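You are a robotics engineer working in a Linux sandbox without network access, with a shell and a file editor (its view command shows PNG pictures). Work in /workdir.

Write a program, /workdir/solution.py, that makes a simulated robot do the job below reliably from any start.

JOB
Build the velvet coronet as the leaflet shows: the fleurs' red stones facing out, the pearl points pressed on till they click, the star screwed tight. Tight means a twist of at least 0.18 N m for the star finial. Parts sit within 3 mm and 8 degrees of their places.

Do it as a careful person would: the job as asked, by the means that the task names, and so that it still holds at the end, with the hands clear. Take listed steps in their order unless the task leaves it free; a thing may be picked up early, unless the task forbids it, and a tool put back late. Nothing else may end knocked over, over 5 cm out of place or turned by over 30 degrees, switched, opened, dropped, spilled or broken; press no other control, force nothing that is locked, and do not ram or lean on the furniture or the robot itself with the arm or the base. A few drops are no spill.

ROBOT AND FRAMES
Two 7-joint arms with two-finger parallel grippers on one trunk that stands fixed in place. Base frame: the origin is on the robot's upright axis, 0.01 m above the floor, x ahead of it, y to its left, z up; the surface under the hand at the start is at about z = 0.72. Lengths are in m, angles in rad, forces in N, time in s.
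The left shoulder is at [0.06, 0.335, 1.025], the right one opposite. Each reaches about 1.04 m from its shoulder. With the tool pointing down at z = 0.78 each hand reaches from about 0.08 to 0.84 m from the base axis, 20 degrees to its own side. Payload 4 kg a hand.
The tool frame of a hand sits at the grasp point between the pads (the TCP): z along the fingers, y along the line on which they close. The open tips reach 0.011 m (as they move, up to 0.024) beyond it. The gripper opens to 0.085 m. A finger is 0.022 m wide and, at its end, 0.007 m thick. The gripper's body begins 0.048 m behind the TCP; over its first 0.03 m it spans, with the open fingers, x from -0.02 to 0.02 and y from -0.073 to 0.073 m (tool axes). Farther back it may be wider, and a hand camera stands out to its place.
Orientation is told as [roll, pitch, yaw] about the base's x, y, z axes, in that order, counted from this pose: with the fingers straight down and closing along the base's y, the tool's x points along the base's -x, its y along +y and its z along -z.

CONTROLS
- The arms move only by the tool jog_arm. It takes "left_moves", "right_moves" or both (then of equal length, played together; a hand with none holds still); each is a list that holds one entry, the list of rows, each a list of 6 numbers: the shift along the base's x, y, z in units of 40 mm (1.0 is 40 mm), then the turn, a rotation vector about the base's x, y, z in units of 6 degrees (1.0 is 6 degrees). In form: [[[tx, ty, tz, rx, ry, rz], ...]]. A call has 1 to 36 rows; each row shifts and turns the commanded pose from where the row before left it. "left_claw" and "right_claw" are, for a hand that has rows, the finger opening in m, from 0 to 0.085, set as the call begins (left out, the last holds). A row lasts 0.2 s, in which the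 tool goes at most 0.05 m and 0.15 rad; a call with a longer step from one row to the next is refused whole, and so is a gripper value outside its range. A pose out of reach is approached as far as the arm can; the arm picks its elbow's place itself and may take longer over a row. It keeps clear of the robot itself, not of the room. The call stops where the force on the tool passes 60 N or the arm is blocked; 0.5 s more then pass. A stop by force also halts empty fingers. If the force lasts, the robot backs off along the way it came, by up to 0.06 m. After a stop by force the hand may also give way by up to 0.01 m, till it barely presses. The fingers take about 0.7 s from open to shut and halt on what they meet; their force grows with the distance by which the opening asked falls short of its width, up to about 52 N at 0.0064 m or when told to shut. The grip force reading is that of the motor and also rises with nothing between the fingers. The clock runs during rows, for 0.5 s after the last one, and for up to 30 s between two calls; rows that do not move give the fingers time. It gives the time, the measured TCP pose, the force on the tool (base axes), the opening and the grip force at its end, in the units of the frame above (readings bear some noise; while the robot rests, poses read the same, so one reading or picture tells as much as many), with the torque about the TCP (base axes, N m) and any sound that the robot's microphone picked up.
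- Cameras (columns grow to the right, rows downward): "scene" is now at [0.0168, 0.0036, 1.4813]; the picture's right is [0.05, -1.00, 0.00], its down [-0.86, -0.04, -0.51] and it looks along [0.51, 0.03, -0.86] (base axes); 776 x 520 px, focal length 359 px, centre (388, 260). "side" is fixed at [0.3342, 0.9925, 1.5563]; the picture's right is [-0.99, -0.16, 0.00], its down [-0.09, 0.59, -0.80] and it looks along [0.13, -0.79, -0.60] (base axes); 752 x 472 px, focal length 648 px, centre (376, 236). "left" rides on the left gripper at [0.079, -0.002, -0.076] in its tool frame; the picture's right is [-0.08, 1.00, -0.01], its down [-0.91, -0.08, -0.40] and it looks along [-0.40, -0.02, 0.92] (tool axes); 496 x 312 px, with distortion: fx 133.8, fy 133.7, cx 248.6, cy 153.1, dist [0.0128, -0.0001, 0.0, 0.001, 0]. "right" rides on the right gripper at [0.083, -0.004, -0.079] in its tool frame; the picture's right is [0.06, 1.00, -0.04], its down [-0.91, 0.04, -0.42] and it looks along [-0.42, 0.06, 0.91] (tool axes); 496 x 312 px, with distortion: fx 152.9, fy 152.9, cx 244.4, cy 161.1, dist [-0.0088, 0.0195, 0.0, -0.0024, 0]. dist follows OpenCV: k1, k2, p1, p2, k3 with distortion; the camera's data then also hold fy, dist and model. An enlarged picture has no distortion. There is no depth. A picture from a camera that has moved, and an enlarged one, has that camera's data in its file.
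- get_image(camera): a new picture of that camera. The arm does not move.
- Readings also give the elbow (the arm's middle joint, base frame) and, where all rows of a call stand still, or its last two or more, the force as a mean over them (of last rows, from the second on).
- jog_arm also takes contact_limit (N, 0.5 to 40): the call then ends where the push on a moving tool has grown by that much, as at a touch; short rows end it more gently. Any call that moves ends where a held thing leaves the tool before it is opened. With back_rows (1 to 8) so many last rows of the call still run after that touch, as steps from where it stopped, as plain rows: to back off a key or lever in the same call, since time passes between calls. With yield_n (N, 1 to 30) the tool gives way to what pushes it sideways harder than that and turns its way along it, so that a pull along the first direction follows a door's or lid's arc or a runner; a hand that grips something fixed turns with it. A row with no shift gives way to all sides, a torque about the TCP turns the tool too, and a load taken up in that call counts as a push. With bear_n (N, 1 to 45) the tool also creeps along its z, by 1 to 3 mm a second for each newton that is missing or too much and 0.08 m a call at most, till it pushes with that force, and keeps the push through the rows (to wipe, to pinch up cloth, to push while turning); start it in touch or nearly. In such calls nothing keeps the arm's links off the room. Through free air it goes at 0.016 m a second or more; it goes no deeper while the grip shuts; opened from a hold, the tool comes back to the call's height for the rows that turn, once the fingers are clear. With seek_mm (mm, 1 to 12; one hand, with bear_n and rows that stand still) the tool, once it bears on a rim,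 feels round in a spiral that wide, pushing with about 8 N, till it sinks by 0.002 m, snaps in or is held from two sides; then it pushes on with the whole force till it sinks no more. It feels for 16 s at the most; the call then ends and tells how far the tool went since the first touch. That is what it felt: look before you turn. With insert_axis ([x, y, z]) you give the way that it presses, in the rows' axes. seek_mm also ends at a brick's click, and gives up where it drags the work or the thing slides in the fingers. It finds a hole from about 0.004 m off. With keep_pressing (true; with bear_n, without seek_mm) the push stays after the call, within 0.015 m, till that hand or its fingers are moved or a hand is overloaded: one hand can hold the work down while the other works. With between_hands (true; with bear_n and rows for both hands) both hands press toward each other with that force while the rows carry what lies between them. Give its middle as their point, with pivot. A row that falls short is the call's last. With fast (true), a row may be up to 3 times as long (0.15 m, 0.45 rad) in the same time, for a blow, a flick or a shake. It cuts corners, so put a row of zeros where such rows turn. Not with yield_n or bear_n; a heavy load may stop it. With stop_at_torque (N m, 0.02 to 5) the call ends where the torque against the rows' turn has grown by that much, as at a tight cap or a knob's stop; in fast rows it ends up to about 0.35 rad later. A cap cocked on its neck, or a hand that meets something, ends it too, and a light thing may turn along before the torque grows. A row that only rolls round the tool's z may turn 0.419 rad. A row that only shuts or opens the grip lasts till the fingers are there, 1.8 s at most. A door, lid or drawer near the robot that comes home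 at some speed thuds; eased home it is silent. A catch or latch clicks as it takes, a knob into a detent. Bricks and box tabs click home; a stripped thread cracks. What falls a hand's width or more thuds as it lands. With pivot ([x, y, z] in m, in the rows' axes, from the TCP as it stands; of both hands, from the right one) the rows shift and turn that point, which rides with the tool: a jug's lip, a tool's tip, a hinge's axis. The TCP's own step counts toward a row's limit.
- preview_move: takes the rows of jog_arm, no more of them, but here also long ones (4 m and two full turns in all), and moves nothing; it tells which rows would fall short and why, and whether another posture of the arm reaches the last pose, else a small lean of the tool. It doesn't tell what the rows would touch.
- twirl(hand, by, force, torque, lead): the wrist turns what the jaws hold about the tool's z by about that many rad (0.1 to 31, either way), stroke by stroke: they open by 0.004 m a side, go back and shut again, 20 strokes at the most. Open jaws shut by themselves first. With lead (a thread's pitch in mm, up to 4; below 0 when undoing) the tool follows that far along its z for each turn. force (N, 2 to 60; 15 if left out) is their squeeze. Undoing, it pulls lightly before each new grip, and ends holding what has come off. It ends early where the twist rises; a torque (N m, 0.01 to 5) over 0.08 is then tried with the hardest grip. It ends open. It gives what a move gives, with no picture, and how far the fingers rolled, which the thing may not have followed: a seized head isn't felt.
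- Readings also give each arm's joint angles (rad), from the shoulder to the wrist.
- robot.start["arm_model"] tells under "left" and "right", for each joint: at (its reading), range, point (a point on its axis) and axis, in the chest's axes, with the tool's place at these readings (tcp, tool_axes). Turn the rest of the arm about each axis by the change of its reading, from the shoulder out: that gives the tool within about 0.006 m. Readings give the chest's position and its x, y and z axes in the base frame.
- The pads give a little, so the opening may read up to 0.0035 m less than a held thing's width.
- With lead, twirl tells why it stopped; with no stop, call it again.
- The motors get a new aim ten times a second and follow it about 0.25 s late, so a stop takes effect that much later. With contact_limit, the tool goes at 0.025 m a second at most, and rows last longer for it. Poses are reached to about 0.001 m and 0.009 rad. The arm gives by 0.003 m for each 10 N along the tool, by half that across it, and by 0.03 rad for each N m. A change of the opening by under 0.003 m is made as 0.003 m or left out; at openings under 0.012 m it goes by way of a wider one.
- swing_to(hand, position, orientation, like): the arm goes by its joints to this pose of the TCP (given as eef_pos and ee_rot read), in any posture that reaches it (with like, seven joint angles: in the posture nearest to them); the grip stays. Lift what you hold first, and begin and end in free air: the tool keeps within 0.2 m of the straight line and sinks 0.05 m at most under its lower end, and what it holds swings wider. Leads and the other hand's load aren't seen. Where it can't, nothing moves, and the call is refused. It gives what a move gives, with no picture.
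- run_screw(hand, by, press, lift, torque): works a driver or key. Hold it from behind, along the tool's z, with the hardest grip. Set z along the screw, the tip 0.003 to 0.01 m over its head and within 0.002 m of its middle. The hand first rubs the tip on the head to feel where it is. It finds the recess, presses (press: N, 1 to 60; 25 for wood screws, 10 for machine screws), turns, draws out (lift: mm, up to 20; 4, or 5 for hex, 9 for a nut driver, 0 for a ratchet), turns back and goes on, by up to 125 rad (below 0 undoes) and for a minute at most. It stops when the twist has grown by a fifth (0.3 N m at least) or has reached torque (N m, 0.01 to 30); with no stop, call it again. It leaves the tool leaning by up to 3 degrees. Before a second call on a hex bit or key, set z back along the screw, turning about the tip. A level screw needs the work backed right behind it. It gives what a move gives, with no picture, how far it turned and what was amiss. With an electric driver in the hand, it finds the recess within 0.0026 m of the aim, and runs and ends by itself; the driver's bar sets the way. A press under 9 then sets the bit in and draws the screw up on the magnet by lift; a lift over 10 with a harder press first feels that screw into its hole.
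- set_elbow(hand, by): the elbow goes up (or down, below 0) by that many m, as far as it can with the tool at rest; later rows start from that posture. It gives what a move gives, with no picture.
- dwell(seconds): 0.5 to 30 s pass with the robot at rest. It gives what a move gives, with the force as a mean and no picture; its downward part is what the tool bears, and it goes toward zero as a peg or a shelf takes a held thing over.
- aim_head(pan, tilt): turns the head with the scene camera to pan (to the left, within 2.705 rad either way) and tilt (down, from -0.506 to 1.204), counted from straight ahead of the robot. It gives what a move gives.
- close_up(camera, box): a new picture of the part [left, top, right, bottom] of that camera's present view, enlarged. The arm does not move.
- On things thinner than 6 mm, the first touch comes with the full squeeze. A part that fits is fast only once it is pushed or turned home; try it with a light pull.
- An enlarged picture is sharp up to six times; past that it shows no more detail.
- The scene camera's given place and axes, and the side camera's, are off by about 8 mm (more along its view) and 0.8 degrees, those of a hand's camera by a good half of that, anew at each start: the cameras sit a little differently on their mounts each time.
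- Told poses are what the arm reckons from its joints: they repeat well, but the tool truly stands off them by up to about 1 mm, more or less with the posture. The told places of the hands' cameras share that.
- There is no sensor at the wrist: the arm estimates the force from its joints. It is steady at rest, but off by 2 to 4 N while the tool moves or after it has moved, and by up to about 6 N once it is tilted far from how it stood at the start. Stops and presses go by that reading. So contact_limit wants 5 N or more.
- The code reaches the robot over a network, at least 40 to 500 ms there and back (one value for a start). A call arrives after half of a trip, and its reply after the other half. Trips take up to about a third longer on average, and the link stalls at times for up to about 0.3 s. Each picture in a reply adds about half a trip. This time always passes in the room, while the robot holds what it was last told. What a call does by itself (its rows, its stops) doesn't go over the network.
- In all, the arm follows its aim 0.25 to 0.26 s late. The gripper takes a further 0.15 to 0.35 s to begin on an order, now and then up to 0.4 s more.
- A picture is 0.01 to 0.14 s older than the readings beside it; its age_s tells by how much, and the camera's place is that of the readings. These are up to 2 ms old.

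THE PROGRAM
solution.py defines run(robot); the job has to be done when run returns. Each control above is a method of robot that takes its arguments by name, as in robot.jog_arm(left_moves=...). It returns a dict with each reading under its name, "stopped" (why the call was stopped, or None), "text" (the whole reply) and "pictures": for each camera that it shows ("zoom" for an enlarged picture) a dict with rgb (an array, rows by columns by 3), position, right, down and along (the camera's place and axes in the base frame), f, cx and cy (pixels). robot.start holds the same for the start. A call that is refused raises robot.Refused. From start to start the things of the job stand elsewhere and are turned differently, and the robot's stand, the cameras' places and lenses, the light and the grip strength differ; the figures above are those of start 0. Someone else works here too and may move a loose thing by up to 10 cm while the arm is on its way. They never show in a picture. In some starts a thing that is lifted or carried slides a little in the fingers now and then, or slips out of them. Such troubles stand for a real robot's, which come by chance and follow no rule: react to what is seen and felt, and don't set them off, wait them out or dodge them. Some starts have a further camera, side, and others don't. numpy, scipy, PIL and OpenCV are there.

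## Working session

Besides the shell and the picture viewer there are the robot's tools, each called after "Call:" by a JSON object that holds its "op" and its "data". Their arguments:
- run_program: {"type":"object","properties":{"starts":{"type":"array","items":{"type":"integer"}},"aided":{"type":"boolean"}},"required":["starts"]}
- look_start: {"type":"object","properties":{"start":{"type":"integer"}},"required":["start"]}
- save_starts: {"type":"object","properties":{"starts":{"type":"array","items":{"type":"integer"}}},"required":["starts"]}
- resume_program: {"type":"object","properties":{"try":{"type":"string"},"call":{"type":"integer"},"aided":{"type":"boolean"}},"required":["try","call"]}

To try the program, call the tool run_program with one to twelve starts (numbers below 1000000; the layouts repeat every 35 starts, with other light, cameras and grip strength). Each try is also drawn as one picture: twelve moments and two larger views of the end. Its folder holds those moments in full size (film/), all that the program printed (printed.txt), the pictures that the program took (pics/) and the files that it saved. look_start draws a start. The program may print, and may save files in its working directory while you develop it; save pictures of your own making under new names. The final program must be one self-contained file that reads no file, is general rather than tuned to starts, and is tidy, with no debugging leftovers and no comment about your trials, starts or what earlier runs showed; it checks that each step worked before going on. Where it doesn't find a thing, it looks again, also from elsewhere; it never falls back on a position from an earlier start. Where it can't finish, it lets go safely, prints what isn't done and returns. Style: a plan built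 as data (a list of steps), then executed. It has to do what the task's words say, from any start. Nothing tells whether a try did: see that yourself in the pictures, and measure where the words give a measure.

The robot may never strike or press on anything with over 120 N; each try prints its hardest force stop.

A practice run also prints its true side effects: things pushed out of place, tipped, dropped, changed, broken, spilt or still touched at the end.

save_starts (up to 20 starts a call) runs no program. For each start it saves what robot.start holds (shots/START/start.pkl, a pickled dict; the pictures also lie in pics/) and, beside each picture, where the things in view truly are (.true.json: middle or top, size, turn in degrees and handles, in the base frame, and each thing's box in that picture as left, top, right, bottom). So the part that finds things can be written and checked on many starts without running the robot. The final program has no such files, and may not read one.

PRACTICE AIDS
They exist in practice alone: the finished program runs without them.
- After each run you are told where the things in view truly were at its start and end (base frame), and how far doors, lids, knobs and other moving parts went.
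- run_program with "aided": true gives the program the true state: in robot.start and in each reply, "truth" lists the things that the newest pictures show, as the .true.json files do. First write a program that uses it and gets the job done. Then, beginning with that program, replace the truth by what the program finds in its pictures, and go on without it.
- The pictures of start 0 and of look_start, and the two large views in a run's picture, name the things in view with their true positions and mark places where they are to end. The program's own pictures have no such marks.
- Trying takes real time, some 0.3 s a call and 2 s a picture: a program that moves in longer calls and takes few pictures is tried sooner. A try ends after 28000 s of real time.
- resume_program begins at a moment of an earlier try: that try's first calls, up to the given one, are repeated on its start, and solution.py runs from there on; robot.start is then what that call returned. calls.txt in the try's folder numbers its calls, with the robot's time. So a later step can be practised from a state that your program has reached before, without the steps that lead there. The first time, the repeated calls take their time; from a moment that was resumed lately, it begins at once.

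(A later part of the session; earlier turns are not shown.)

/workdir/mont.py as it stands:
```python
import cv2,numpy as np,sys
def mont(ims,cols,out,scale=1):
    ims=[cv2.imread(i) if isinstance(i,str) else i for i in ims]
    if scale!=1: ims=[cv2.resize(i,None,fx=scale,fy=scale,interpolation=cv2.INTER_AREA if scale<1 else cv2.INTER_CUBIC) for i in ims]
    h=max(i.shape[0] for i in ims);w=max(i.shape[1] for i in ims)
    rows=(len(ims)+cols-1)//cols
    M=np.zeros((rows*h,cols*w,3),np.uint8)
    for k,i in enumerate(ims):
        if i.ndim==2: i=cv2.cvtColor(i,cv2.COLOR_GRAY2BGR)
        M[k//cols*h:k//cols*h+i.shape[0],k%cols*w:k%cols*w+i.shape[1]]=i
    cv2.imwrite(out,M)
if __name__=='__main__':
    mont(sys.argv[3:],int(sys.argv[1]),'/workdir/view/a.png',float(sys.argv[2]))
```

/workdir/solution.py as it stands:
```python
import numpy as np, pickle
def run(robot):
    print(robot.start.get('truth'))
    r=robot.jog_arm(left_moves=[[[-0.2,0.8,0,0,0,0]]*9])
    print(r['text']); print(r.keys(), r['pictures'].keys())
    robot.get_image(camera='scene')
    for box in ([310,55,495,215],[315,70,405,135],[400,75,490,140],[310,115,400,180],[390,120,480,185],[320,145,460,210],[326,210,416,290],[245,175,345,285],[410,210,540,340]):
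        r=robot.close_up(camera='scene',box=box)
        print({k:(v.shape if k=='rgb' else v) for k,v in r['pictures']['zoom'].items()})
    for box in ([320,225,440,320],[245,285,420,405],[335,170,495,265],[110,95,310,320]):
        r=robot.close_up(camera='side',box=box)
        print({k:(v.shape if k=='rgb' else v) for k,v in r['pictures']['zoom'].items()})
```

View /workdir/runs/002_start0/film.png

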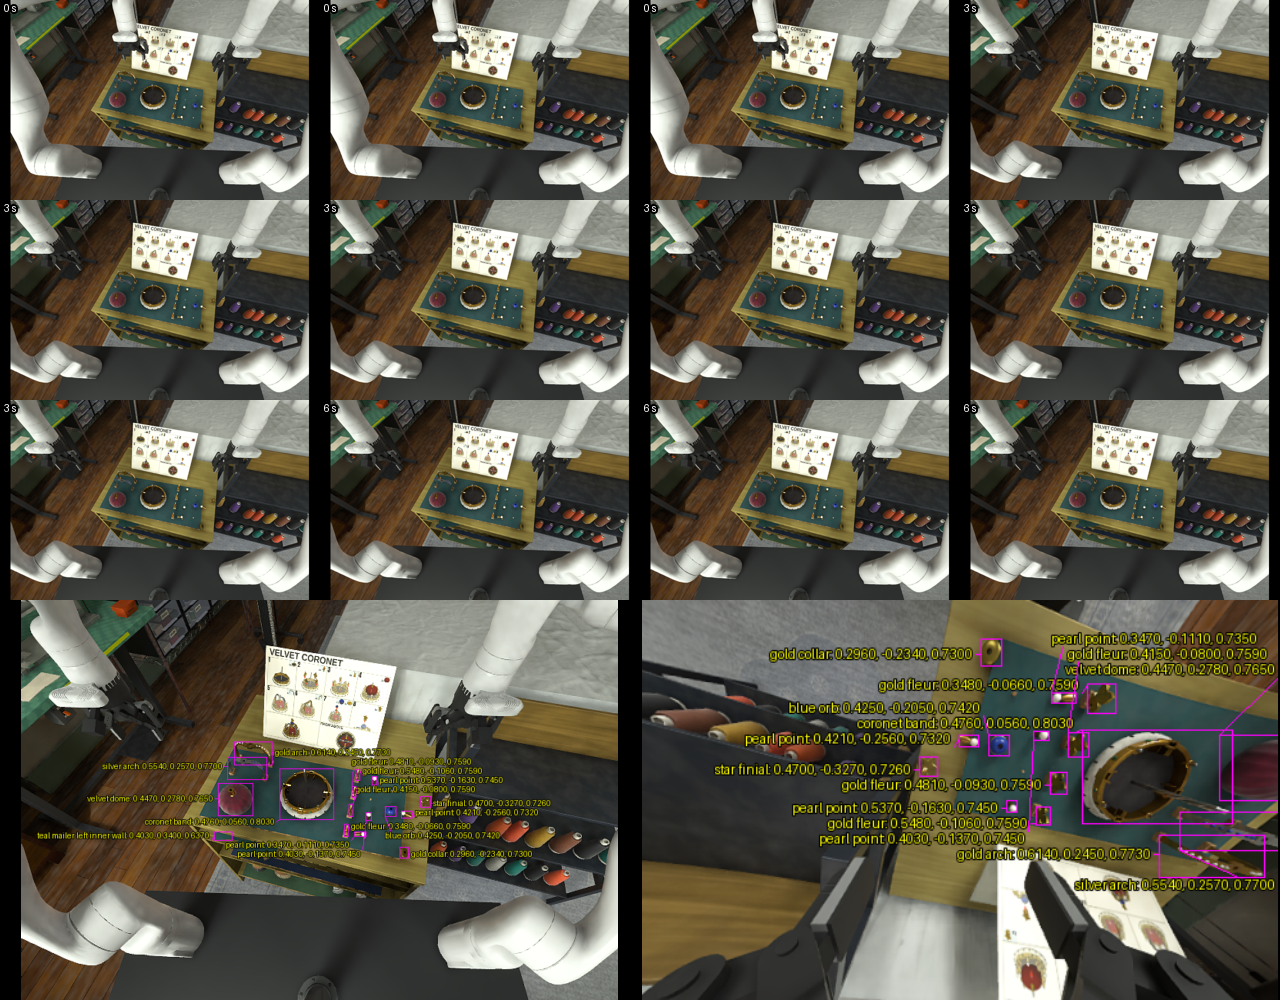

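```bash
cd /workdir; mkdir -p dev; cat > dev/xlib.py <<'E'
import numpy as np, pickle, time, cv2
from scipy.spatial.transform import Rotation as Rot
np.set_printoptions(precision=4,suppress=True,linewidth=200)
DOWN=np.diag([-1.,1.,-1.])
def Rz(a): return Rot.from_rotvec([0,0,a]).as_matrix()
def Ry(a): return Rot.from_rotvec([0,a,0]).as_matrix()
def Rx(a): return Rot.from_rotvec([a,0,0]).as_matrix()
rad=np.radians
class X:
    def __init__(s,robot):
        s.r=robot; s.last=robot.start; s.log=[]
        s.cam={}
        for h in ('left','right','scene'):
            p=robot.start['pictures'].get(h)
            if p is None:
                s.last=robot.get_image(camera=h); p=s.last['pictures'][h]
            A=np.array([p['right'],p['down'],p['along']]).T
            if h=='scene': s.cam[h]=(np.array(p['position']),A,p)
            else:
                t,R=s.pose(h); s.cam[h]=(R.T@(p['position']-t),R.T@A,p)
        s.cmd={h:s.pose(h) for h in ('left','right')}
    def pose(s,h):
        return np.array(s.last[h+'_eef_pos']),Rot.from_euler('xyz',s.last[h+'_ee_rot']).as_matrix()@DOWN
    def move(s,h,p=None,R=None,claw=None,v=0.04,w=0.14,still=0,turn=None,**kw):
        p0,R0=s.cmd[h]
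        p=p0 if p is None else np.array(p,float); R=R0 if R is None else R
        rv=Rot.from_matrix(R@R0.T).as_rotvec()
        n=max(1,int(np.ceil(max(np.linalg.norm(p-p0)/v,np.linalg.norm(rv)/w))))
        row=list((p-p0)/n/0.04)+list(np.degrees(rv)/n/6)
        rows=[[float(x) for x in row]]*n+[[0.]*6]*still
        while rows:
            a={h+'_moves':[rows[:36]]}; rows=rows[36:]
            if claw is not None: a[h+'_claw']=claw
            s.last=s.r.jog_arm(**a,**kw)
            if s.last['stopped']: print('STOP',s.last['stopped']); break
        s.cmd[h]=s.pose(h) if s.last['stopped'] or 'bear_n' in kw else (p,R)
        return s.last
    def err(s,h):
        p,R=s.pose(h); return (p-s.cmd[h][0])*1000,Rot.from_matrix(R@s.cmd[h][1].T).as_rotvec()
    def campose(s,h):
        c,A,p=s.cam[h]
        if h!='scene':
            t,R=s.pose(h); c=t+R@c; A=R@A
        return c,A,p
    def zoom(s,h,P,half,tag=''):
        c,A,p=s.campose(h)
        q=A.T@(np.array(P)-c); u=p['cx']+p['f']*q[0]/q[2]; v=p['cy']+p['f']*q[1]/q[2]
        H,W=p['rgb'].shape[:2]
        hh=min(max(p['f']*half/q[2],H/12),H/2); hw=hh*W/H
        u=np.clip(u,hw,W-hw); v=np.clip(v,hh,H-hh)
        box=[int(round(x)) for x in (u-hw,v-hh,u+hw,v+hh)]
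        s.last=s.r.close_up(camera=h,box=box)
        d=dict(s.last); d['cam']=h; d['tag']=tag; d['box']=box
        s.log.append(d); return d['pictures']['zoom']
    def save(s): pickle.dump((dict(s.r.start),s.log),open('log.pkl','wb'))
    def look(s,h,P,R,dist,off=0.):
        """camera at dist from P, which lies off rad from tool z toward the fingers"""
        c,A,p=s.cam[h]
        d=R@np.array([-np.sin(off),0,np.cos(off)])
        return np.array(P)-d*dist-R@c
def thing(T,n,i=0): return [t for t in T if t['name']==n][i]
E
cat > dev/x1.py <<'E'
def run(robot):
    x=X(robot); T=robot.start['truth']; b=thing(T,'coronet band')
    B=np.array(b['centre'][:2]+[b['foot_top_z'][0]+0.03])
    t0=time.time()
    x.move('left',[0.45,0.45,1.05],Rz(rad(30))@DOWN); print(x.err('left'))
    for i in range(3):
        x.move('left'); print(x.last['clock'],x.err('left'))
    h='right'
    for yaw,tilt,dist,off in [(0,0,.3,0),(0,0,.3,20),(0,0,.27,45),(0,20,.3,20),(-45,0,.3,20),(-90,0,.3,0),(-90,20,.3,25),(-135,0,.3,20),(-180,0,.3,0),(-180,0,.3,25),(-180,-25,.3,0),(-225,0,.3,20),(-270,0,.3,10)]:
        R=Rz(rad(yaw))@DOWN@Ry(-rad(tilt))
        p=x.look(h,B,R,dist,rad(off)); p[2]=max(p[2],B[2]+0.15)
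        x.move(h,p,R,still=2); print(yaw,tilt,x.err(h),x.last[h+'_joint angles'],time.time()-t0)
        x.zoom(h,B,0.10,'band')
    x.move(h,[.5,-.1,.95],Rz(rad(-180))@DOWN)
    x.move(h,[.5,-.1,.95],Rz(rad(-90))@DOWN)
    for c in (0.085,0.04,0.015,0.0):
        x.move(h,claw=c,still=5)
        p,R=x.pose(h); x.zoom(h,p+R@[0,0,.01],0.04,'fing'); print(x.last['text'])
    x.save()
E
cat dev/xlib.py dev/x1.py > solution.py
```

```text
(no output)
```

Call:
{"op": "run_program", "data": {"starts": [0], "aided": true}}

```text
start 0: the program ran to its end; ended at 52 s after 40 calls; force stops 0; side effects: none; picture: runs/003_start0/film.png
truly, at the start (base frame, m): coronet band middle [0.476, 0.056, 0.803], turned -101.0 degrees; velvet dome middle [0.447, 0.278, 0.765], turned -101.0 degrees; silver arch middle [0.554, 0.257, 0.77], turned -101.0 degrees; gold arch middle [0.614, 0.245, 0.773], turned -101.0 degrees; gold fleur middle [0.348, -0.066, 0.759], turned 82.0 degrees; gold fleur middle [0.415, -0.08, 0.759], turned 79.0 degrees; gold fleur middle [0.481, -0.093, 0.759], turned 79.0 degrees; gold fleur middle [0.548, -0.106, 0.759], turned 79.0 degrees; gold collar middle [0.296, -0.234, 0.73], turned 133.0 degrees; blue orb middle [0.425, -0.205, 0.742], turned -101.0 degrees; pearl point middle [0.347, -0.111, 0.735], turned 94.0 degrees; pearl point middle [0.403, -0.137, 0.745], turned -101.0 degrees; pearl point middle [0.421, -0.256, 0.732], turned -102.0 degrees; pearl point middle [0.537, -0.163, 0.745], turned -101.0 degrees; star finial middle [0.47, -0.327, 0.726], turned -119.0 degrees; coronet board middle [0.476, 0.056, 0.732], turned -101.0 degrees
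truly, at the end (base frame, m): coronet band middle [0.476, 0.056, 0.803], turned -101.0 degrees; velvet dome middle [0.447, 0.278, 0.765], turned -101.0 degrees; silver arch middle [0.554, 0.257, 0.77], turned -101.0 degrees; gold arch middle [0.614, 0.245, 0.773], turned -101.0 degrees; gold fleur middle [0.348, -0.066, 0.759], turned 82.0 degrees; gold fleur middle [0.415, -0.08, 0.759], turned 79.0 degrees; gold fleur middle [0.481, -0.093, 0.759], turned 79.0 degrees; gold fleur middle [0.548, -0.106, 0.759], turned 79.0 degrees; gold collar middle [0.296, -0.234, 0.73], turned 133.0 degrees; blue orb middle [0.425, -0.205, 0.742], turned -101.0 degrees; pearl point middle [0.347, -0.111, 0.735], turned 94.0 degrees; pearl point middle [0.403, -0.137, 0.745], turned -101.0 degrees; pearl point middle [0.421, -0.256, 0.732], turned -102.0 degrees; pearl point middle [0.537, -0.163, 0.745], turned -101.0 degrees; star finial middle [0.47, -0.327, 0.726], turned -119.0 degrees; coronet board middle [0.476, 0.056, 0.732], turned -101.0 degrees
truly, parts that move: teal mailer left inner wall turns from 90 (shut) to 0 (open) degrees: -0 at the start, -0 to -0 on the way, -0 at the end
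(array([-0.2,  0.5,  0. ]), array([-0.0029,  0.003 ,  0.0054]))
3.3 (array([-0.2,  0.4,  0.2]), array([-0.0027,  0.0007,  0.0034]))
4.1 (array([-0.2,  0.4,  0.2]), array([-0.0027,  0.0007,  0.0034]))
4.9 (array([-0.2,  0.5,  0.2]), array([-0.0027,  0.0007,  0.0034]))
0 0 (array([-0.4256, -0.7359,  0.4898]), array([ 0.004, -0.002, -0.003])) [0.38, 1.035, -1.098, 0.714, 0.881, 1.698, 2.131] 5.945216655731201
0 0 (array([-0.3195, -0.6359,  0.482 ]), array([ 0.004, -0.002, -0.003])) [0.29, 0.918, -1.168, 1.18, 0.82, 1.511, 1.829] 7.984323501586914
0 0 (array([-0.3067, -0.4359,  0.7   ]), array([ 0.004, -0.002, -0.003])) [0.297, 0.883, -1.175, 1.511, 0.831, 1.304, 1.576] 9.89759874343872
0 20 (array([-0.1279, -0.4359,  0.1172]), array([ 0.0038,  0.0001, -0.0016])) [0.4, 0.716, -1.094, 1.66, 1.045, 1.244, 1.354] 11.638601064682007
-45 0 (array([ 0.1775, -0.865 ,  0.882 ]), array([ 0.0007,  0.0035, -0.0006])) [0.358, 0.89, -1.019, 1.103, 0.723, 1.491, 1.133] 14.242485284805298
-90 0 (array([-0.3359, -0.1744,  0.9898]), array([-0.002 , -0.004 , -0.0052])) [0.161, 0.702, -0.885, 1.311, 0.538, 1.37, 0.538] 16.40867257118225
-90 20 (array([ -0.4359, -20.6678,   6.0985]), array([ 0.0371,  0.0019, -0.0009])) [0.92, 1.285, -0.59, 0.051, 0.785, 2.063, 0.695] 19.11239242553711
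-135 0 (array([ -0.765 , -21.3775,   5.682 ]), array([ 0.0283, -0.0311,  0.0012])) [0.379, 0.752, -0.691, 1.164, 0.471, 1.337, -0.234] 21.571091175079346
-180 0 (array([ -0.1744, -21.5641,   5.8898]), array([-0.    , -0.038 , -0.0016])) [0.499, 0.518, -0.55, 1.447, 0.312, 1.236, -1.087] 24.0511531829834
-180 0 (array([ -0.0599, -21.5641,   5.7974]), array([-0.002 , -0.038 ,  0.0004])) [0.449, 0.747, -0.478, 1.121, 0.358, 1.321, -0.895] 25.99807858467102
-180 -25 (array([ -0.0643, -21.1641,   6.3478]), array([-0.    , -0.0387, -0.0016])) [1.14, 0.361, -0.185, 1.963, 0.737, 0.838, -1.82] 28.182998180389404
-225 0 (array([ -0.1775, -21.235 ,   6.182 ]), array([-0.0282, -0.0255,  0.0048])) [0.635, 0.634, -0.129, 1.225, 0.12, 1.288, -1.553] 30.675986528396606
-270 0 (array([  0.0359, -22.0311,   5.5475]), array([-0.037 , -0.0011,  0.0052])) [0.81, 0.691, 0.061, 1.066, -0.01, 1.408, -2.325] 32.777376651763916
2.97 times; it has an f, cx and cy of its own
2.97 times; it has an f, cx and cy of its own
2.97 times; it has an f, cx and cy of its own
2.97 times; it has an f, cx and cy of its own
```

```bash
cd /workdir; ls runs/003_start0; python3 mont.py 4 1 runs/003_start0/pics/*_zoom.png
```

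```text
calls.txt
film
film.png
log.pkl
pics
printed.txt
solution.py
```

View /workdir/view/a.png

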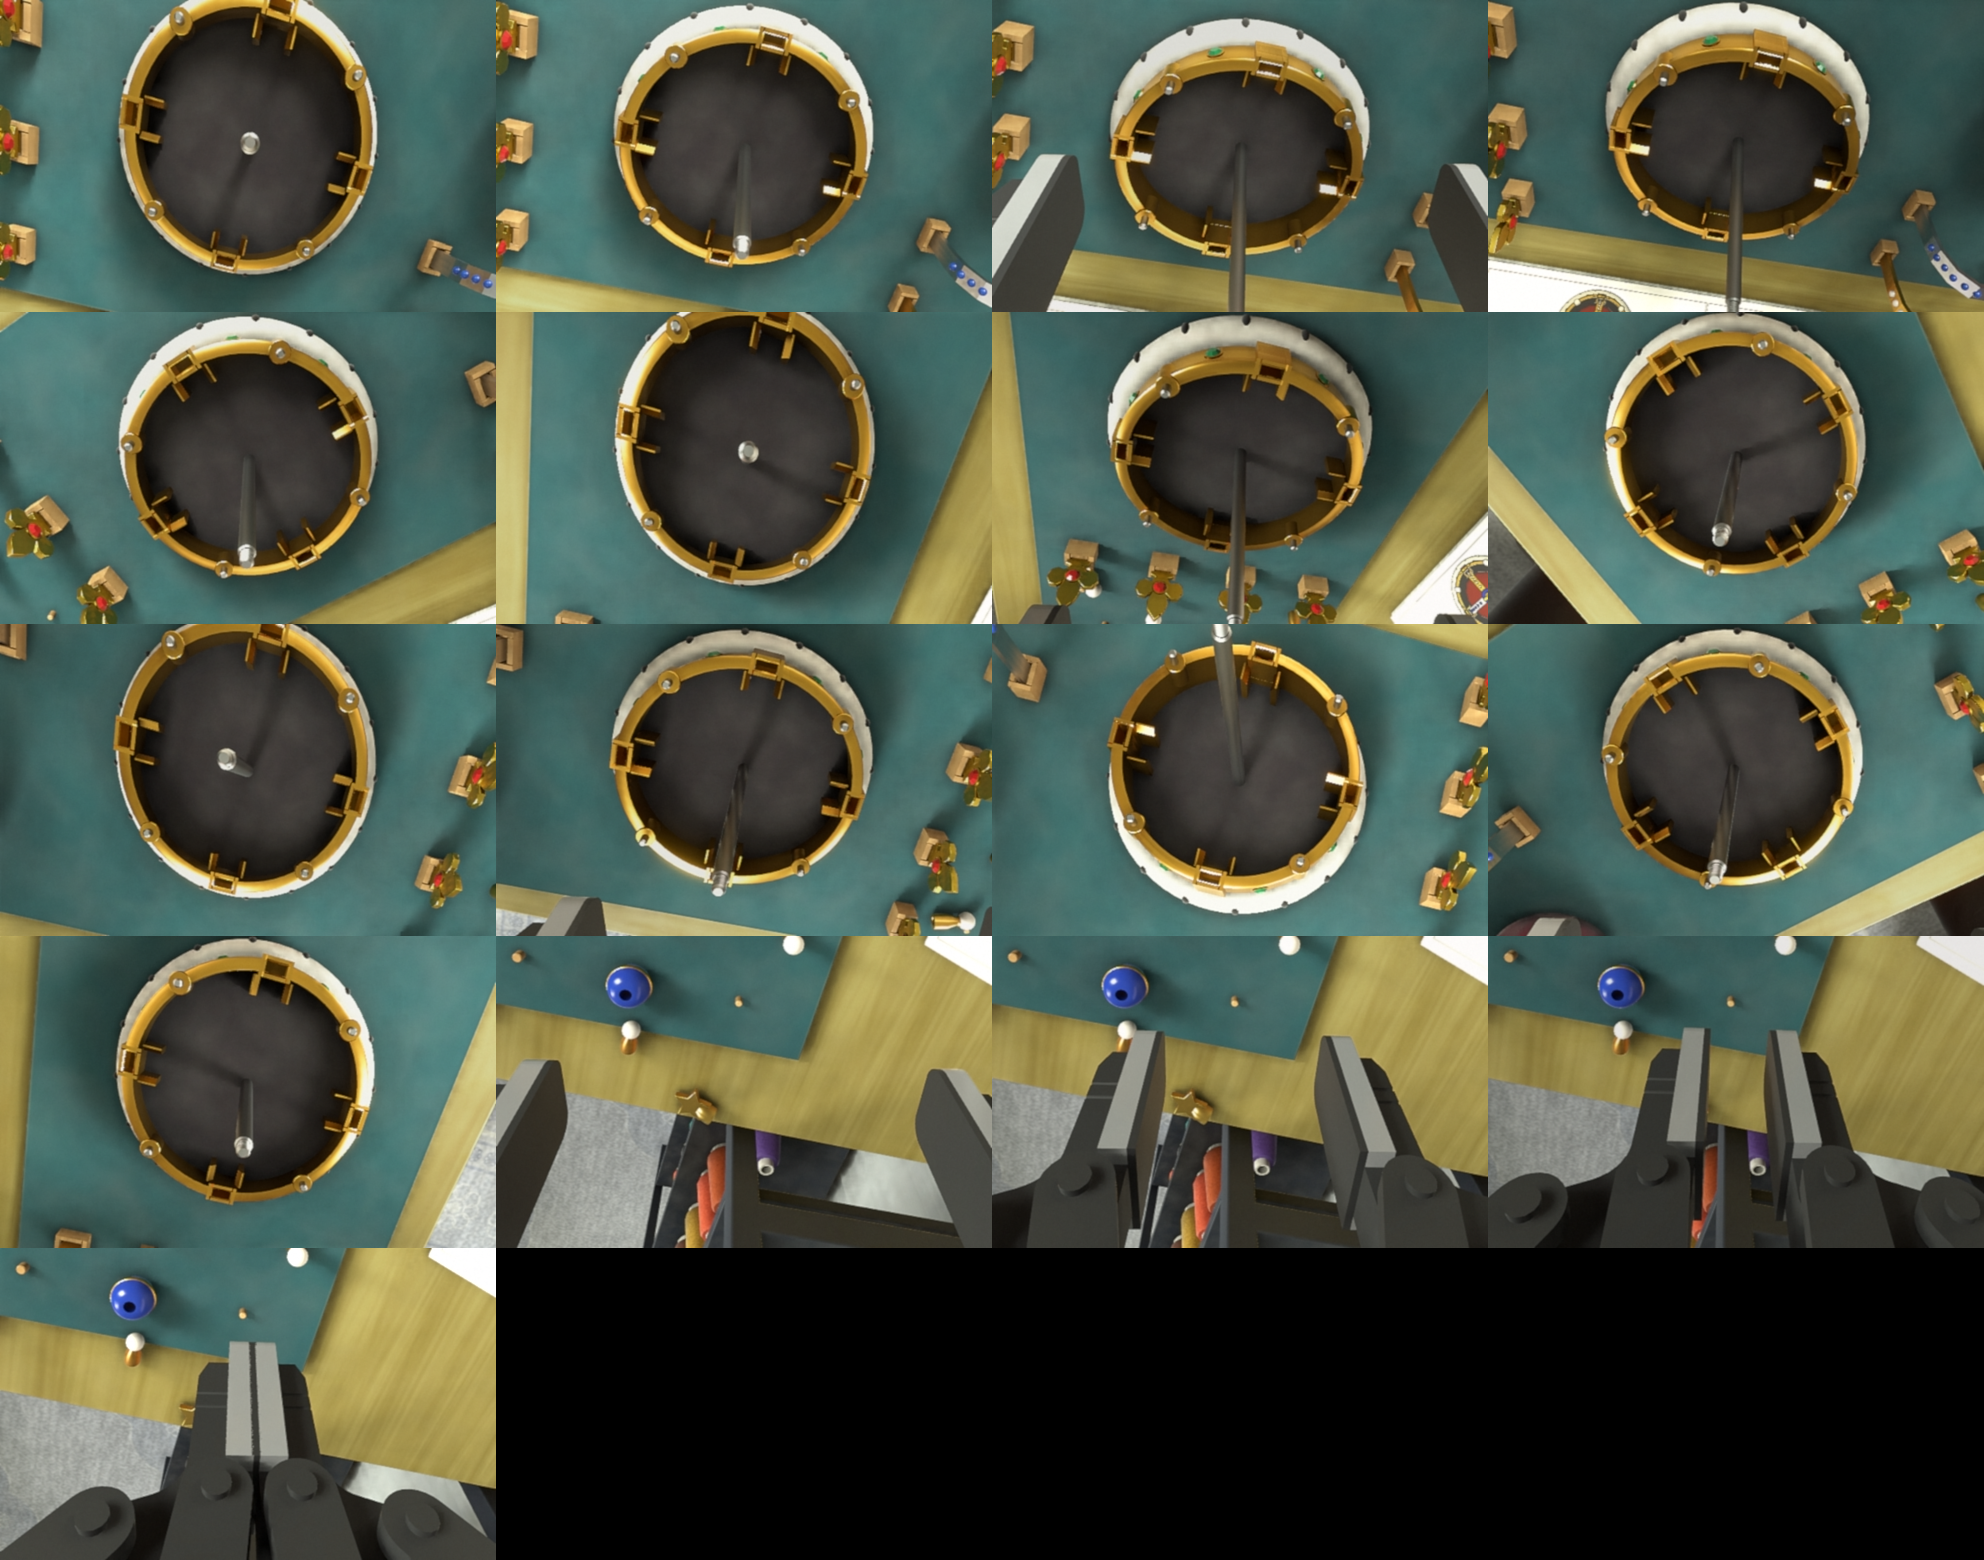

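```bash
cd /workdir; cat > dev/ba0.py <<'E'
import sys; sys.path[:0]=['/workdir','/workdir/dev']
from xlib import *
from mont import mont
from scipy.optimize import least_squares
st,log=pickle.load(open('runs/003_start0/log.pkl','rb'))
V=[d for d in log if d['tag']=='band']
def cam(d,x):
    p=d['pictures']['zoom']; A=np.array([p['right'],p['down'],p['along']]).T
    return p['position']+A@x[:3],A@Rot.from_rotvec(x[3:6]).as_matrix(),p
def proj(d,x,P):
    c,A,p=cam(d,x); q=(P-c)@A
    return q[:,:2]/q[:,2:]*p['f']+[p['cx'],p['cy']]
def pins(x):
    a=x[9]+np.pi/4+np.arange(4)*np.pi/2
    return np.c_[x[6]+x[10]*np.cos(a),x[7]+x[10]*np.sin(a),np.full(4,x[8])]
clk=[[(181,19),(358,74),(153,211),(305,250)],[(675,57),(851,102),(647,217),(801,249)],[(1170,86),(1344,119),(1144,222),(1298,246)],[(1666,77),(1848,117),(1646,210),(1791,234)],
[(280,353),(131,444),(360,499),(223,572)],[(677,327),(854,384),(649,521),(803,562)],[(1165,391),(1349,427),(1145,521),(1293,545)],[(1762,346),(1614,439),(1848,498),(1713,570)],
[(171,643),(348,699),(149,833),(306,872)],[(667,684),(843,727),(644,839),(800,870)],[(1173,655),(1338,703),(1132,820),(1299,861)],[(1758,667),(1612,756),(1843,809),(1708,882)],[(180,983),(350,1030),(148,1151),(304,1185)]]
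clk=[np.array(c,float)-[k%4*496,k//4*312] for k,c in enumerate(clk)]
crops=[]
for d,c in zip(V,clk):
    im=d['pictures']['zoom']['rgb'].astype(np.float32)
    g=im[...,2]/(im[...,0]+1)
    for j in range(4):
        for it in range(3):
            w=cv2.getRectSubPix(g,(19,19),tuple(c[j])); yy,xx=np.mgrid[-9:10,-9:10]
            w=np.clip((w-.55)/.25,0,1)*(xx**2+yy**2<=49)
            c[j]+=[(w*xx).sum()/w.sum(),(w*yy).sum()/w.sum()]
        crops.append(cv2.getRectSubPix(d['pictures']['zoom']['rgb'],(31,31),tuple(c[j]))[...,::-1])
mont(crops,12,'view/a.png',4)
def res(x): return np.array([proj(d,x,pins(x))-c for d,c in zip(V,clk)]).ravel()
r=least_squares(res,np.r_[np.zeros(6),.476,.056,.765,rad(-101),.07],x_scale=.001,loss='soft_l1',f_scale=.5)
print(r.x); print(res(r.x).reshape(-1,8).round(1))
E
python3 dev/ba0.py; grep -v "^left\|^right\|^chest" runs/003_start0/printed.txt | tail -8; grep "right_open\|right_grip" runs/003_start0/printed.txt
```

```text
[-0.0404  0.1303  0.2193  1.0758  0.1689  0.127   0.4768  0.0404  0.7907 -1.7432 -0.0123]
[[  42.4  153.1 -168.7   88.1   30.7  -32.1  -90.3  -64.4]
 [  57.1   56.4 -172.1    0.2   22.1  -83.5  -79.4 -104.8]
 [ 135.8   23.2 -169.5  -31.8    0.7   -0.    -0.6    0.1]
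 [  63.7   54.  -173.5    1.7   15.8  -42.3  -75.   -53.3]
 [ -51.6   84.9   56.3    9.6 -147.9   -8.9   38.4 -105.7]
 [  40.6  170.6 -145.4  130.4   97.1   -0.1  -55.5  -57.9]
 [  69.6   60.5 -125.6   78.9  141.5   -0.6   -0.3  -82. ]
 [ -46.4  114.8  138.    51.2  -59.8  -24.9   47.2 -133.3]
 [  63.4  176.8  -82.5  127.1  125.1  -25.9  -65.4  -72.9]
 [  69.8   95.2  -41.7   64.8  165.2 -100.9  -54.  -144.2]
 [  54.3  151.7  -80.4  111.   132.4  -13.9  -69.3  -61. ]
 [ -14.   113.9  182.     0.3  -91.   -89.6    0.2 -139.6]
 [  80.6  106.   -89.6   30.6   75.1 -101.4  -90.9 -111.2]]
-180 0 (array([ -0.0599, -21.5641,   5.7974]), array([-0.002 , -0.038 ,  0.0004])) [0.449, 0.747, -0.478, 1.121, 0.358, 1.321, -0.895] 25.99807858467102
-180 -25 (array([ -0.0643, -21.1641,   6.3478]), array([-0.    , -0.0387, -0.0016])) [1.14, 0.361, -0.185, 1.963, 0.737, 0.838, -1.82] 28.182998180389404
-225 0 (array([ -0.1775, -21.235 ,   6.182 ]), array([-0.0282, -0.0255,  0.0048])) [0.635, 0.634, -0.129, 1.225, 0.12, 1.288, -1.553] 30.675986528396606
-270 0 (array([  0.0359, -22.0311,   5.5475]), array([-0.037 , -0.0011,  0.0052])) [0.81, 0.691, 0.061, 1.066, -0.01, 1.408, -2.325] 32.777376651763916
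2.97 times; it has an f, cx and cy of its own
2.97 times; it has an f, cx and cy of its own
2.97 times; it has an f, cx and cy of its own
2.97 times; it has an f, cx and cy of its own
```

View /workdir/view/a.png

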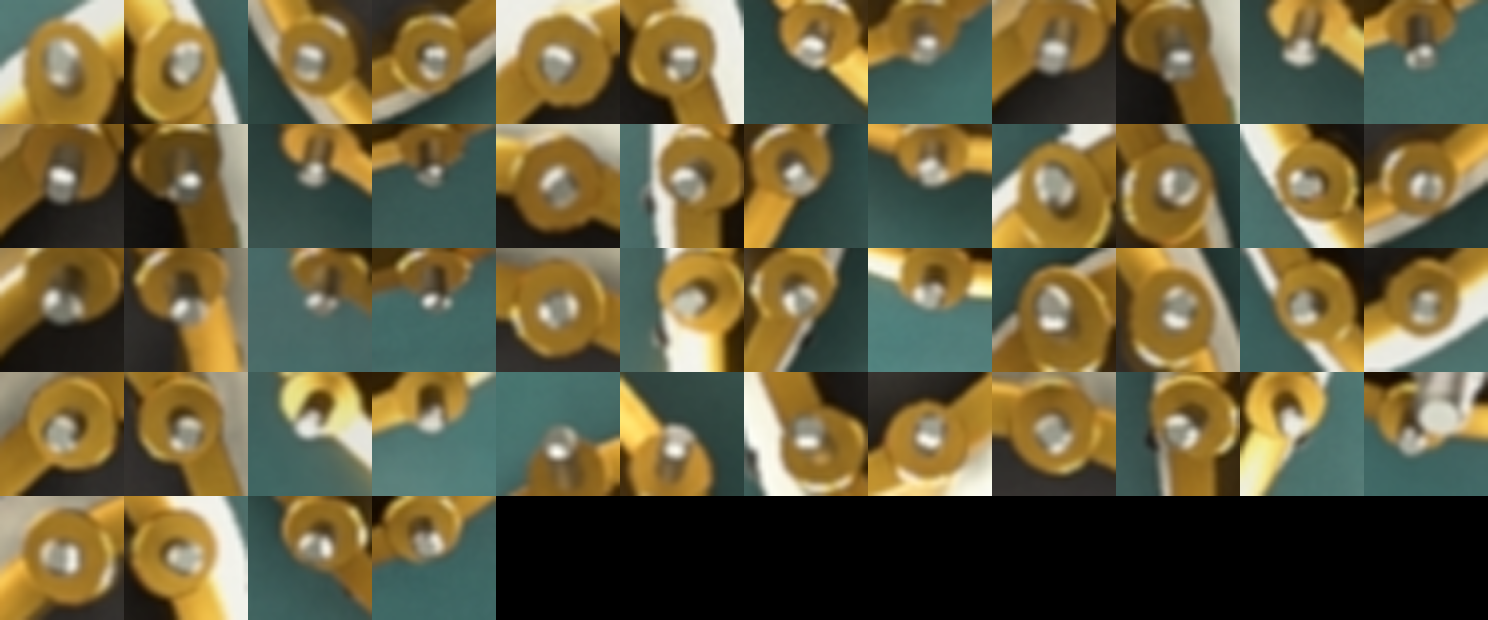

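```bash
cd /workdir; cat > dev/x2.py <<'E'
def run(robot):
    x=X(robot); T=robot.start['truth']; b=thing(T,'coronet band')
    z0=b['foot_top_z'][0]
    B=np.array(b['centre'][:2]+[z0+0.03]); by=rad(b['yaw']+90)
    x.move('left',[0.40,0.55,1.08],Rz(rad(30))@DOWN)
    def band(h,sg):
        for yaw,tilt,dist,off in [(0,0,.24,10),(0,20,.3,25),(90,0,.24,0),(90,-20,.3,0),(180,0,.24,0),(180,0,.35,25),(180,-25,.3,0),(270,0,.24,10),(135,0,.24,10)]:
            R=Rz(rad(sg*yaw))@DOWN@Ry(-rad(tilt))
            p=x.look(h,B,R,dist,rad(off)); p[2]=max(p[2],B[2]+0.15)
            x.move(h,p,R,still=2); print(yaw,tilt,x.err(h)[0])
            x.zoom(h,B,0.10,'band')
    def show(h,P,yaw,tilt,dist,off,half,tag,zmin):
        R=Rz(by+rad(yaw))@DOWN@Ry(-rad(tilt))
        p=x.look(h,P,R,dist,rad(off)); p[2]=max(p[2],z0+zmin)
        x.move(h,p,R,still=2); print(tag,x.err(h)[0]); x.zoom(h,P,half,tag)
    h='right'; band(h,-1)
    Rb=Rz(rad(b['yaw']))
    for a,tag in ((0,'socket'),(-45,'pin')):
        P=B+Rb@Rz(rad(a))@[.072,0,0.003]
        show(h,P,-90,0,.2,0,.015,tag,.18)
        show(h,P,-90,-35,.2,0,.015,tag,.18)
        show(h,P,0,20,.25,25,.015,tag,.18)
    P=np.r_[B[:2],b['foot_top_z'][1]-.005]
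    show(h,P,0,30,.17,30,.015,'post',.19)
    show(h,P,0,0,.12,0,.015,'post',.19)
    x.move(h,B+Rb@[.25,0,.16])
    for n,i,half in (('star finial',0,.025),('blue orb',0,.022),('gold collar',0,.022),('pearl point',2,.025),('gold fleur',0,.04),('gold fleur',2,.04)):
        P=np.array(thing(T,n,i)['centre'])
        if 'fleur' in n:
            show(h,P,0,0,.17,0,half,n,.1)
            x.move(h,x.cmd[h][0]+[0,0,.09])
            show(h,P,-90,20,.3,30,half,n,.19)
            show(h,P,-30,25,.3,30,half,n,.19)
            show(h,P,30,25,.22,30,half,n,.1)
        else:
            show(h,P,0,0,.15,0,half,n,.1)
            show(h,P,0,35,.2,30,half,n,.1)
            show(h,P,30,20,.2,30,half,n,.1)
            show(h,P,-90,-45,.17,-10,half,n,.1)
    x.move(h,x.cmd[h][0]+[0,0,.1])
    x.move(h,[0.40,-0.5,1.1],Rz(rad(-30))@DOWN)
    x.zoom('scene',B,.11,'band')
    for q in ([.27,0,-.03],[-.22,0,-.03]): x.zoom('scene',B+Rb@q,.18,'wide')
    x.zoom('scene',B+Rb@[.5,0,0],.4,'shelf')
    x.zoom(h,B+Rb@[.5,0,0],.4,'shelf')
    x.move(h,[0.55,-0.2,1.1],Rz(rad(-30))@DOWN)
    x.zoom(h,B+Rb@[.5,0,0],.4,'shelf')
    x.move(h,[0.40,-0.5,1.1],Rz(rad(-30))@DOWN)
    h='left'; band(h,1)
    x.move(h,B+Rb@[-.25,0,.17])
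    for n,half in (('velvet dome',.06),('silver arch',.055),('gold arch',.055)):
        t=thing(T,n); P=np.array(t['centre']); Q=np.r_[P[:2],t['foot_top_z'][1]-.008]
        for a in ((0,0,.2,0),(0,30,.25,30),(80,0,.25,30),(90,-40,.25,-10)):
            show(h,P,*a,half,n,.13); x.zoom(h,Q,.02,n)
    x.save()
E
cat dev/xlib.py dev/x2.py > solution.py
```

```text
(no output)
```

Call:
{"op": "run_program", "data": {"starts": [9], "aided": true}}

```text
start 9: the program crashed; ended at 173 s after 92 calls; force stops 1, the hardest at 66 N; side effects: none; picture: runs/004_start9/film.png
truly, at the start (base frame, m): coronet band middle [0.483, 0.073, 0.825], turned -95.0 degrees; velvet dome middle [0.427, 0.301, 0.786], turned -95.0 degrees; silver arch middle [0.54, 0.292, 0.791], turned -95.0 degrees; gold arch middle [0.604, 0.287, 0.794], turned -95.0 degrees; gold fleur middle [0.366, -0.043, 0.779], turned 99.0 degrees; gold fleur middle [0.436, -0.076, 0.78], turned 85.0 degrees; gold fleur middle [0.507, -0.081, 0.78], turned 85.0 degrees; gold fleur middle [0.578, -0.087, 0.78], turned 85.0 degrees; gold collar middle [0.373, -0.226, 0.753], turned 128.0 degrees; blue orb middle [0.448, -0.23, 0.762], turned 43.0 degrees; pearl point middle [0.356, -0.104, 0.755], turned 34.0 degrees; pearl point middle [0.336, -0.134, 0.755], turned 151.0 degrees; pearl point middle [0.382, -0.175, 0.755], turned -23.0 degrees; pearl point middle [0.586, -0.253, 0.755], turned -43.0 degrees; star finial middle [0.545, -0.212, 0.767], turned -95.0 degrees; coronet board middle [0.483, 0.073, 0.751], turned -95.0 degrees
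truly, at the end (base frame, m): coronet band middle [0.483, 0.073, 0.825], turned -95.0 degrees; velvet dome middle [0.427, 0.301, 0.786], turned -95.0 degrees; silver arch middle [0.54, 0.292, 0.791], turned -95.0 degrees; gold arch middle [0.604, 0.287, 0.794], turned -95.0 degrees; gold fleur middle [0.366, -0.043, 0.779], turned 99.0 degrees; gold fleur middle [0.436, -0.076, 0.78], turned 85.0 degrees; gold fleur middle [0.507, -0.081, 0.78], turned 85.0 degrees; gold fleur middle [0.578, -0.087, 0.78], turned 85.0 degrees; gold collar middle [0.373, -0.226, 0.753], turned 128.0 degrees; blue orb middle [0.448, -0.23, 0.762], turned 43.0 degrees; pearl point middle [0.356, -0.104, 0.755], turned 34.0 degrees; pearl point middle [0.336, -0.134, 0.755], turned 151.0 degrees; pearl point middle [0.382, -0.175, 0.755], turned -23.0 degrees; pearl point middle [0.586, -0.253, 0.755], turned -43.0 degrees; star finial middle [0.545, -0.212, 0.767], turned -95.0 degrees
0 0 [-0.0769  0.0839 -0.6902]
0 20 [ 0.4117 -0.1161 -0.2483]
90 0 [ 0.5839  0.2525 -0.1364]
90 -20 [0.1839 0.301  0.1976]
180 0 [ 0.1525 -0.0839 -0.7364]
180 0 [ 0.7361  0.3161 -0.3441]
180 -25 [ 0.8813 -0.2839  0.2259]
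270 0 [ 1.2161 -0.5769 -0.6902]
135 0 [ 1.685   0.0793 -0.4902]
socket [1.8424 0.1872 0.1   ]
socket [1.2345 0.0043 0.1   ]
socket [ 1.2296 -0.1952  0.3   ]
pin [ 1.5224 -0.9581  0.2   ]
pin [ 1.1145 -0.941   0.3   ]
pin [ 1.1096 -0.7405  0.1   ]
post [ 1.0298 -1.2394 -0.113 ]
post [ 0.5388 -0.6328  0.5636]
star finial [ 0.9388 -1.5328 -0.3   ]
star finial [ 0.7905 -1.2619  0.    ]
star finial [ 0.8884 -1.0253 -0.2738]
STOP stopped in row 16 (right hand): the force on the tool passed its limit at 66 N (the readings are from after the stop); the commanded pose is now the measured one
star finial [0. 0. 0.]
blue orb [-0.2612 -1.3328 -0.2   ]
blue orb [23.6905 -4.1619 -0.1   ]
blue orb [24.3884 -4.3253 -0.5   ]
blue orb [23.5995 -4.79   -0.3   ]
gold collar [24.6388 -4.1328  0.    ]
gold collar [57.7905 -7.2619 -0.1   ]
gold collar [58.9884 -7.6253  0.4   ]
gold collar [58.5995 -8.19   -0.6   ]
pearl point [58.9388 -7.8328 -0.4   ]
pearl point [58.3905 -7.8619  0.4   ]
pearl point [58.5884 -8.5253  0.2   ]
pearl point [58.7995 -8.69   -0.5   ]
gold fleur [58.8388 -8.4328 -1.0364]
gold fleur [58.4564 -9.0892 -0.7   ]
gold fleur [58.5085 -8.5777 -0.8   ]
gold fleur [59.0596 -8.1131 -0.4747]
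gold fleur [58.5388 -8.6328 -1.1364]
gold fleur [ 59.0564  -8.3892 -26.1   ]
gold fleur [ 58.3085  -8.1777 -26.    ]
gold fleur [ 58.1596  -7.8131 -25.4747]
Traceback (most recent call last):
  File "solution.py", line 106, in run
    x.zoom(h,B+Rb@[.5,0,0],.4,'shelf')
    ~~~~~~^^^^^^^^^^^^^^^^^^^^^^^^^^^^
  File "solution.py", line 46, in zoom
    c,A,p=s.campose(h)
          ~~~~~~~~~^^^
  File "solution.py", line 43, in campose
    t,R=s.pose(h); c=t+R@c; A=R@A
        ~~~~~~^^^
  File "solution.py", line 23, in pose
    return np.array(s.last[h+'_eef_pos']),Rot.from_euler('xyz',s.last[h+'_ee_rot']).as_matrix()@DOWN
                    ~~~~~~^^^^^^^^^^^^^^
KeyError: 'right_eef_pos'
```

```bash
cd /workdir; ls runs/004_start9/pics/*.png | wc -l; python3 mont.py 6 0.66 `ls runs/004_start9/pics/*_zoom.png | tail -n +10 | head -32`; cp view/a.png view/b.png;  python3 mont.py 2 1 `ls runs/004_start9/pics/*_zoom.png | tail -1` runs/004_start9/pics/000_side.png; python3 -c "
import pickle
st,log=pickle.load(open('runs/003_start0/log.pkl','rb'))
print(log[-1].keys(), log[-1]['text'])"
```

```text
49
dict_keys(['stopped', 'text', '2.97 times; it has an f, cx and cy of its own', 'truth', 'pictures', 'cam', 'tag', 'box']) 2.97 times; it has an f, cx and cy of its own
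```

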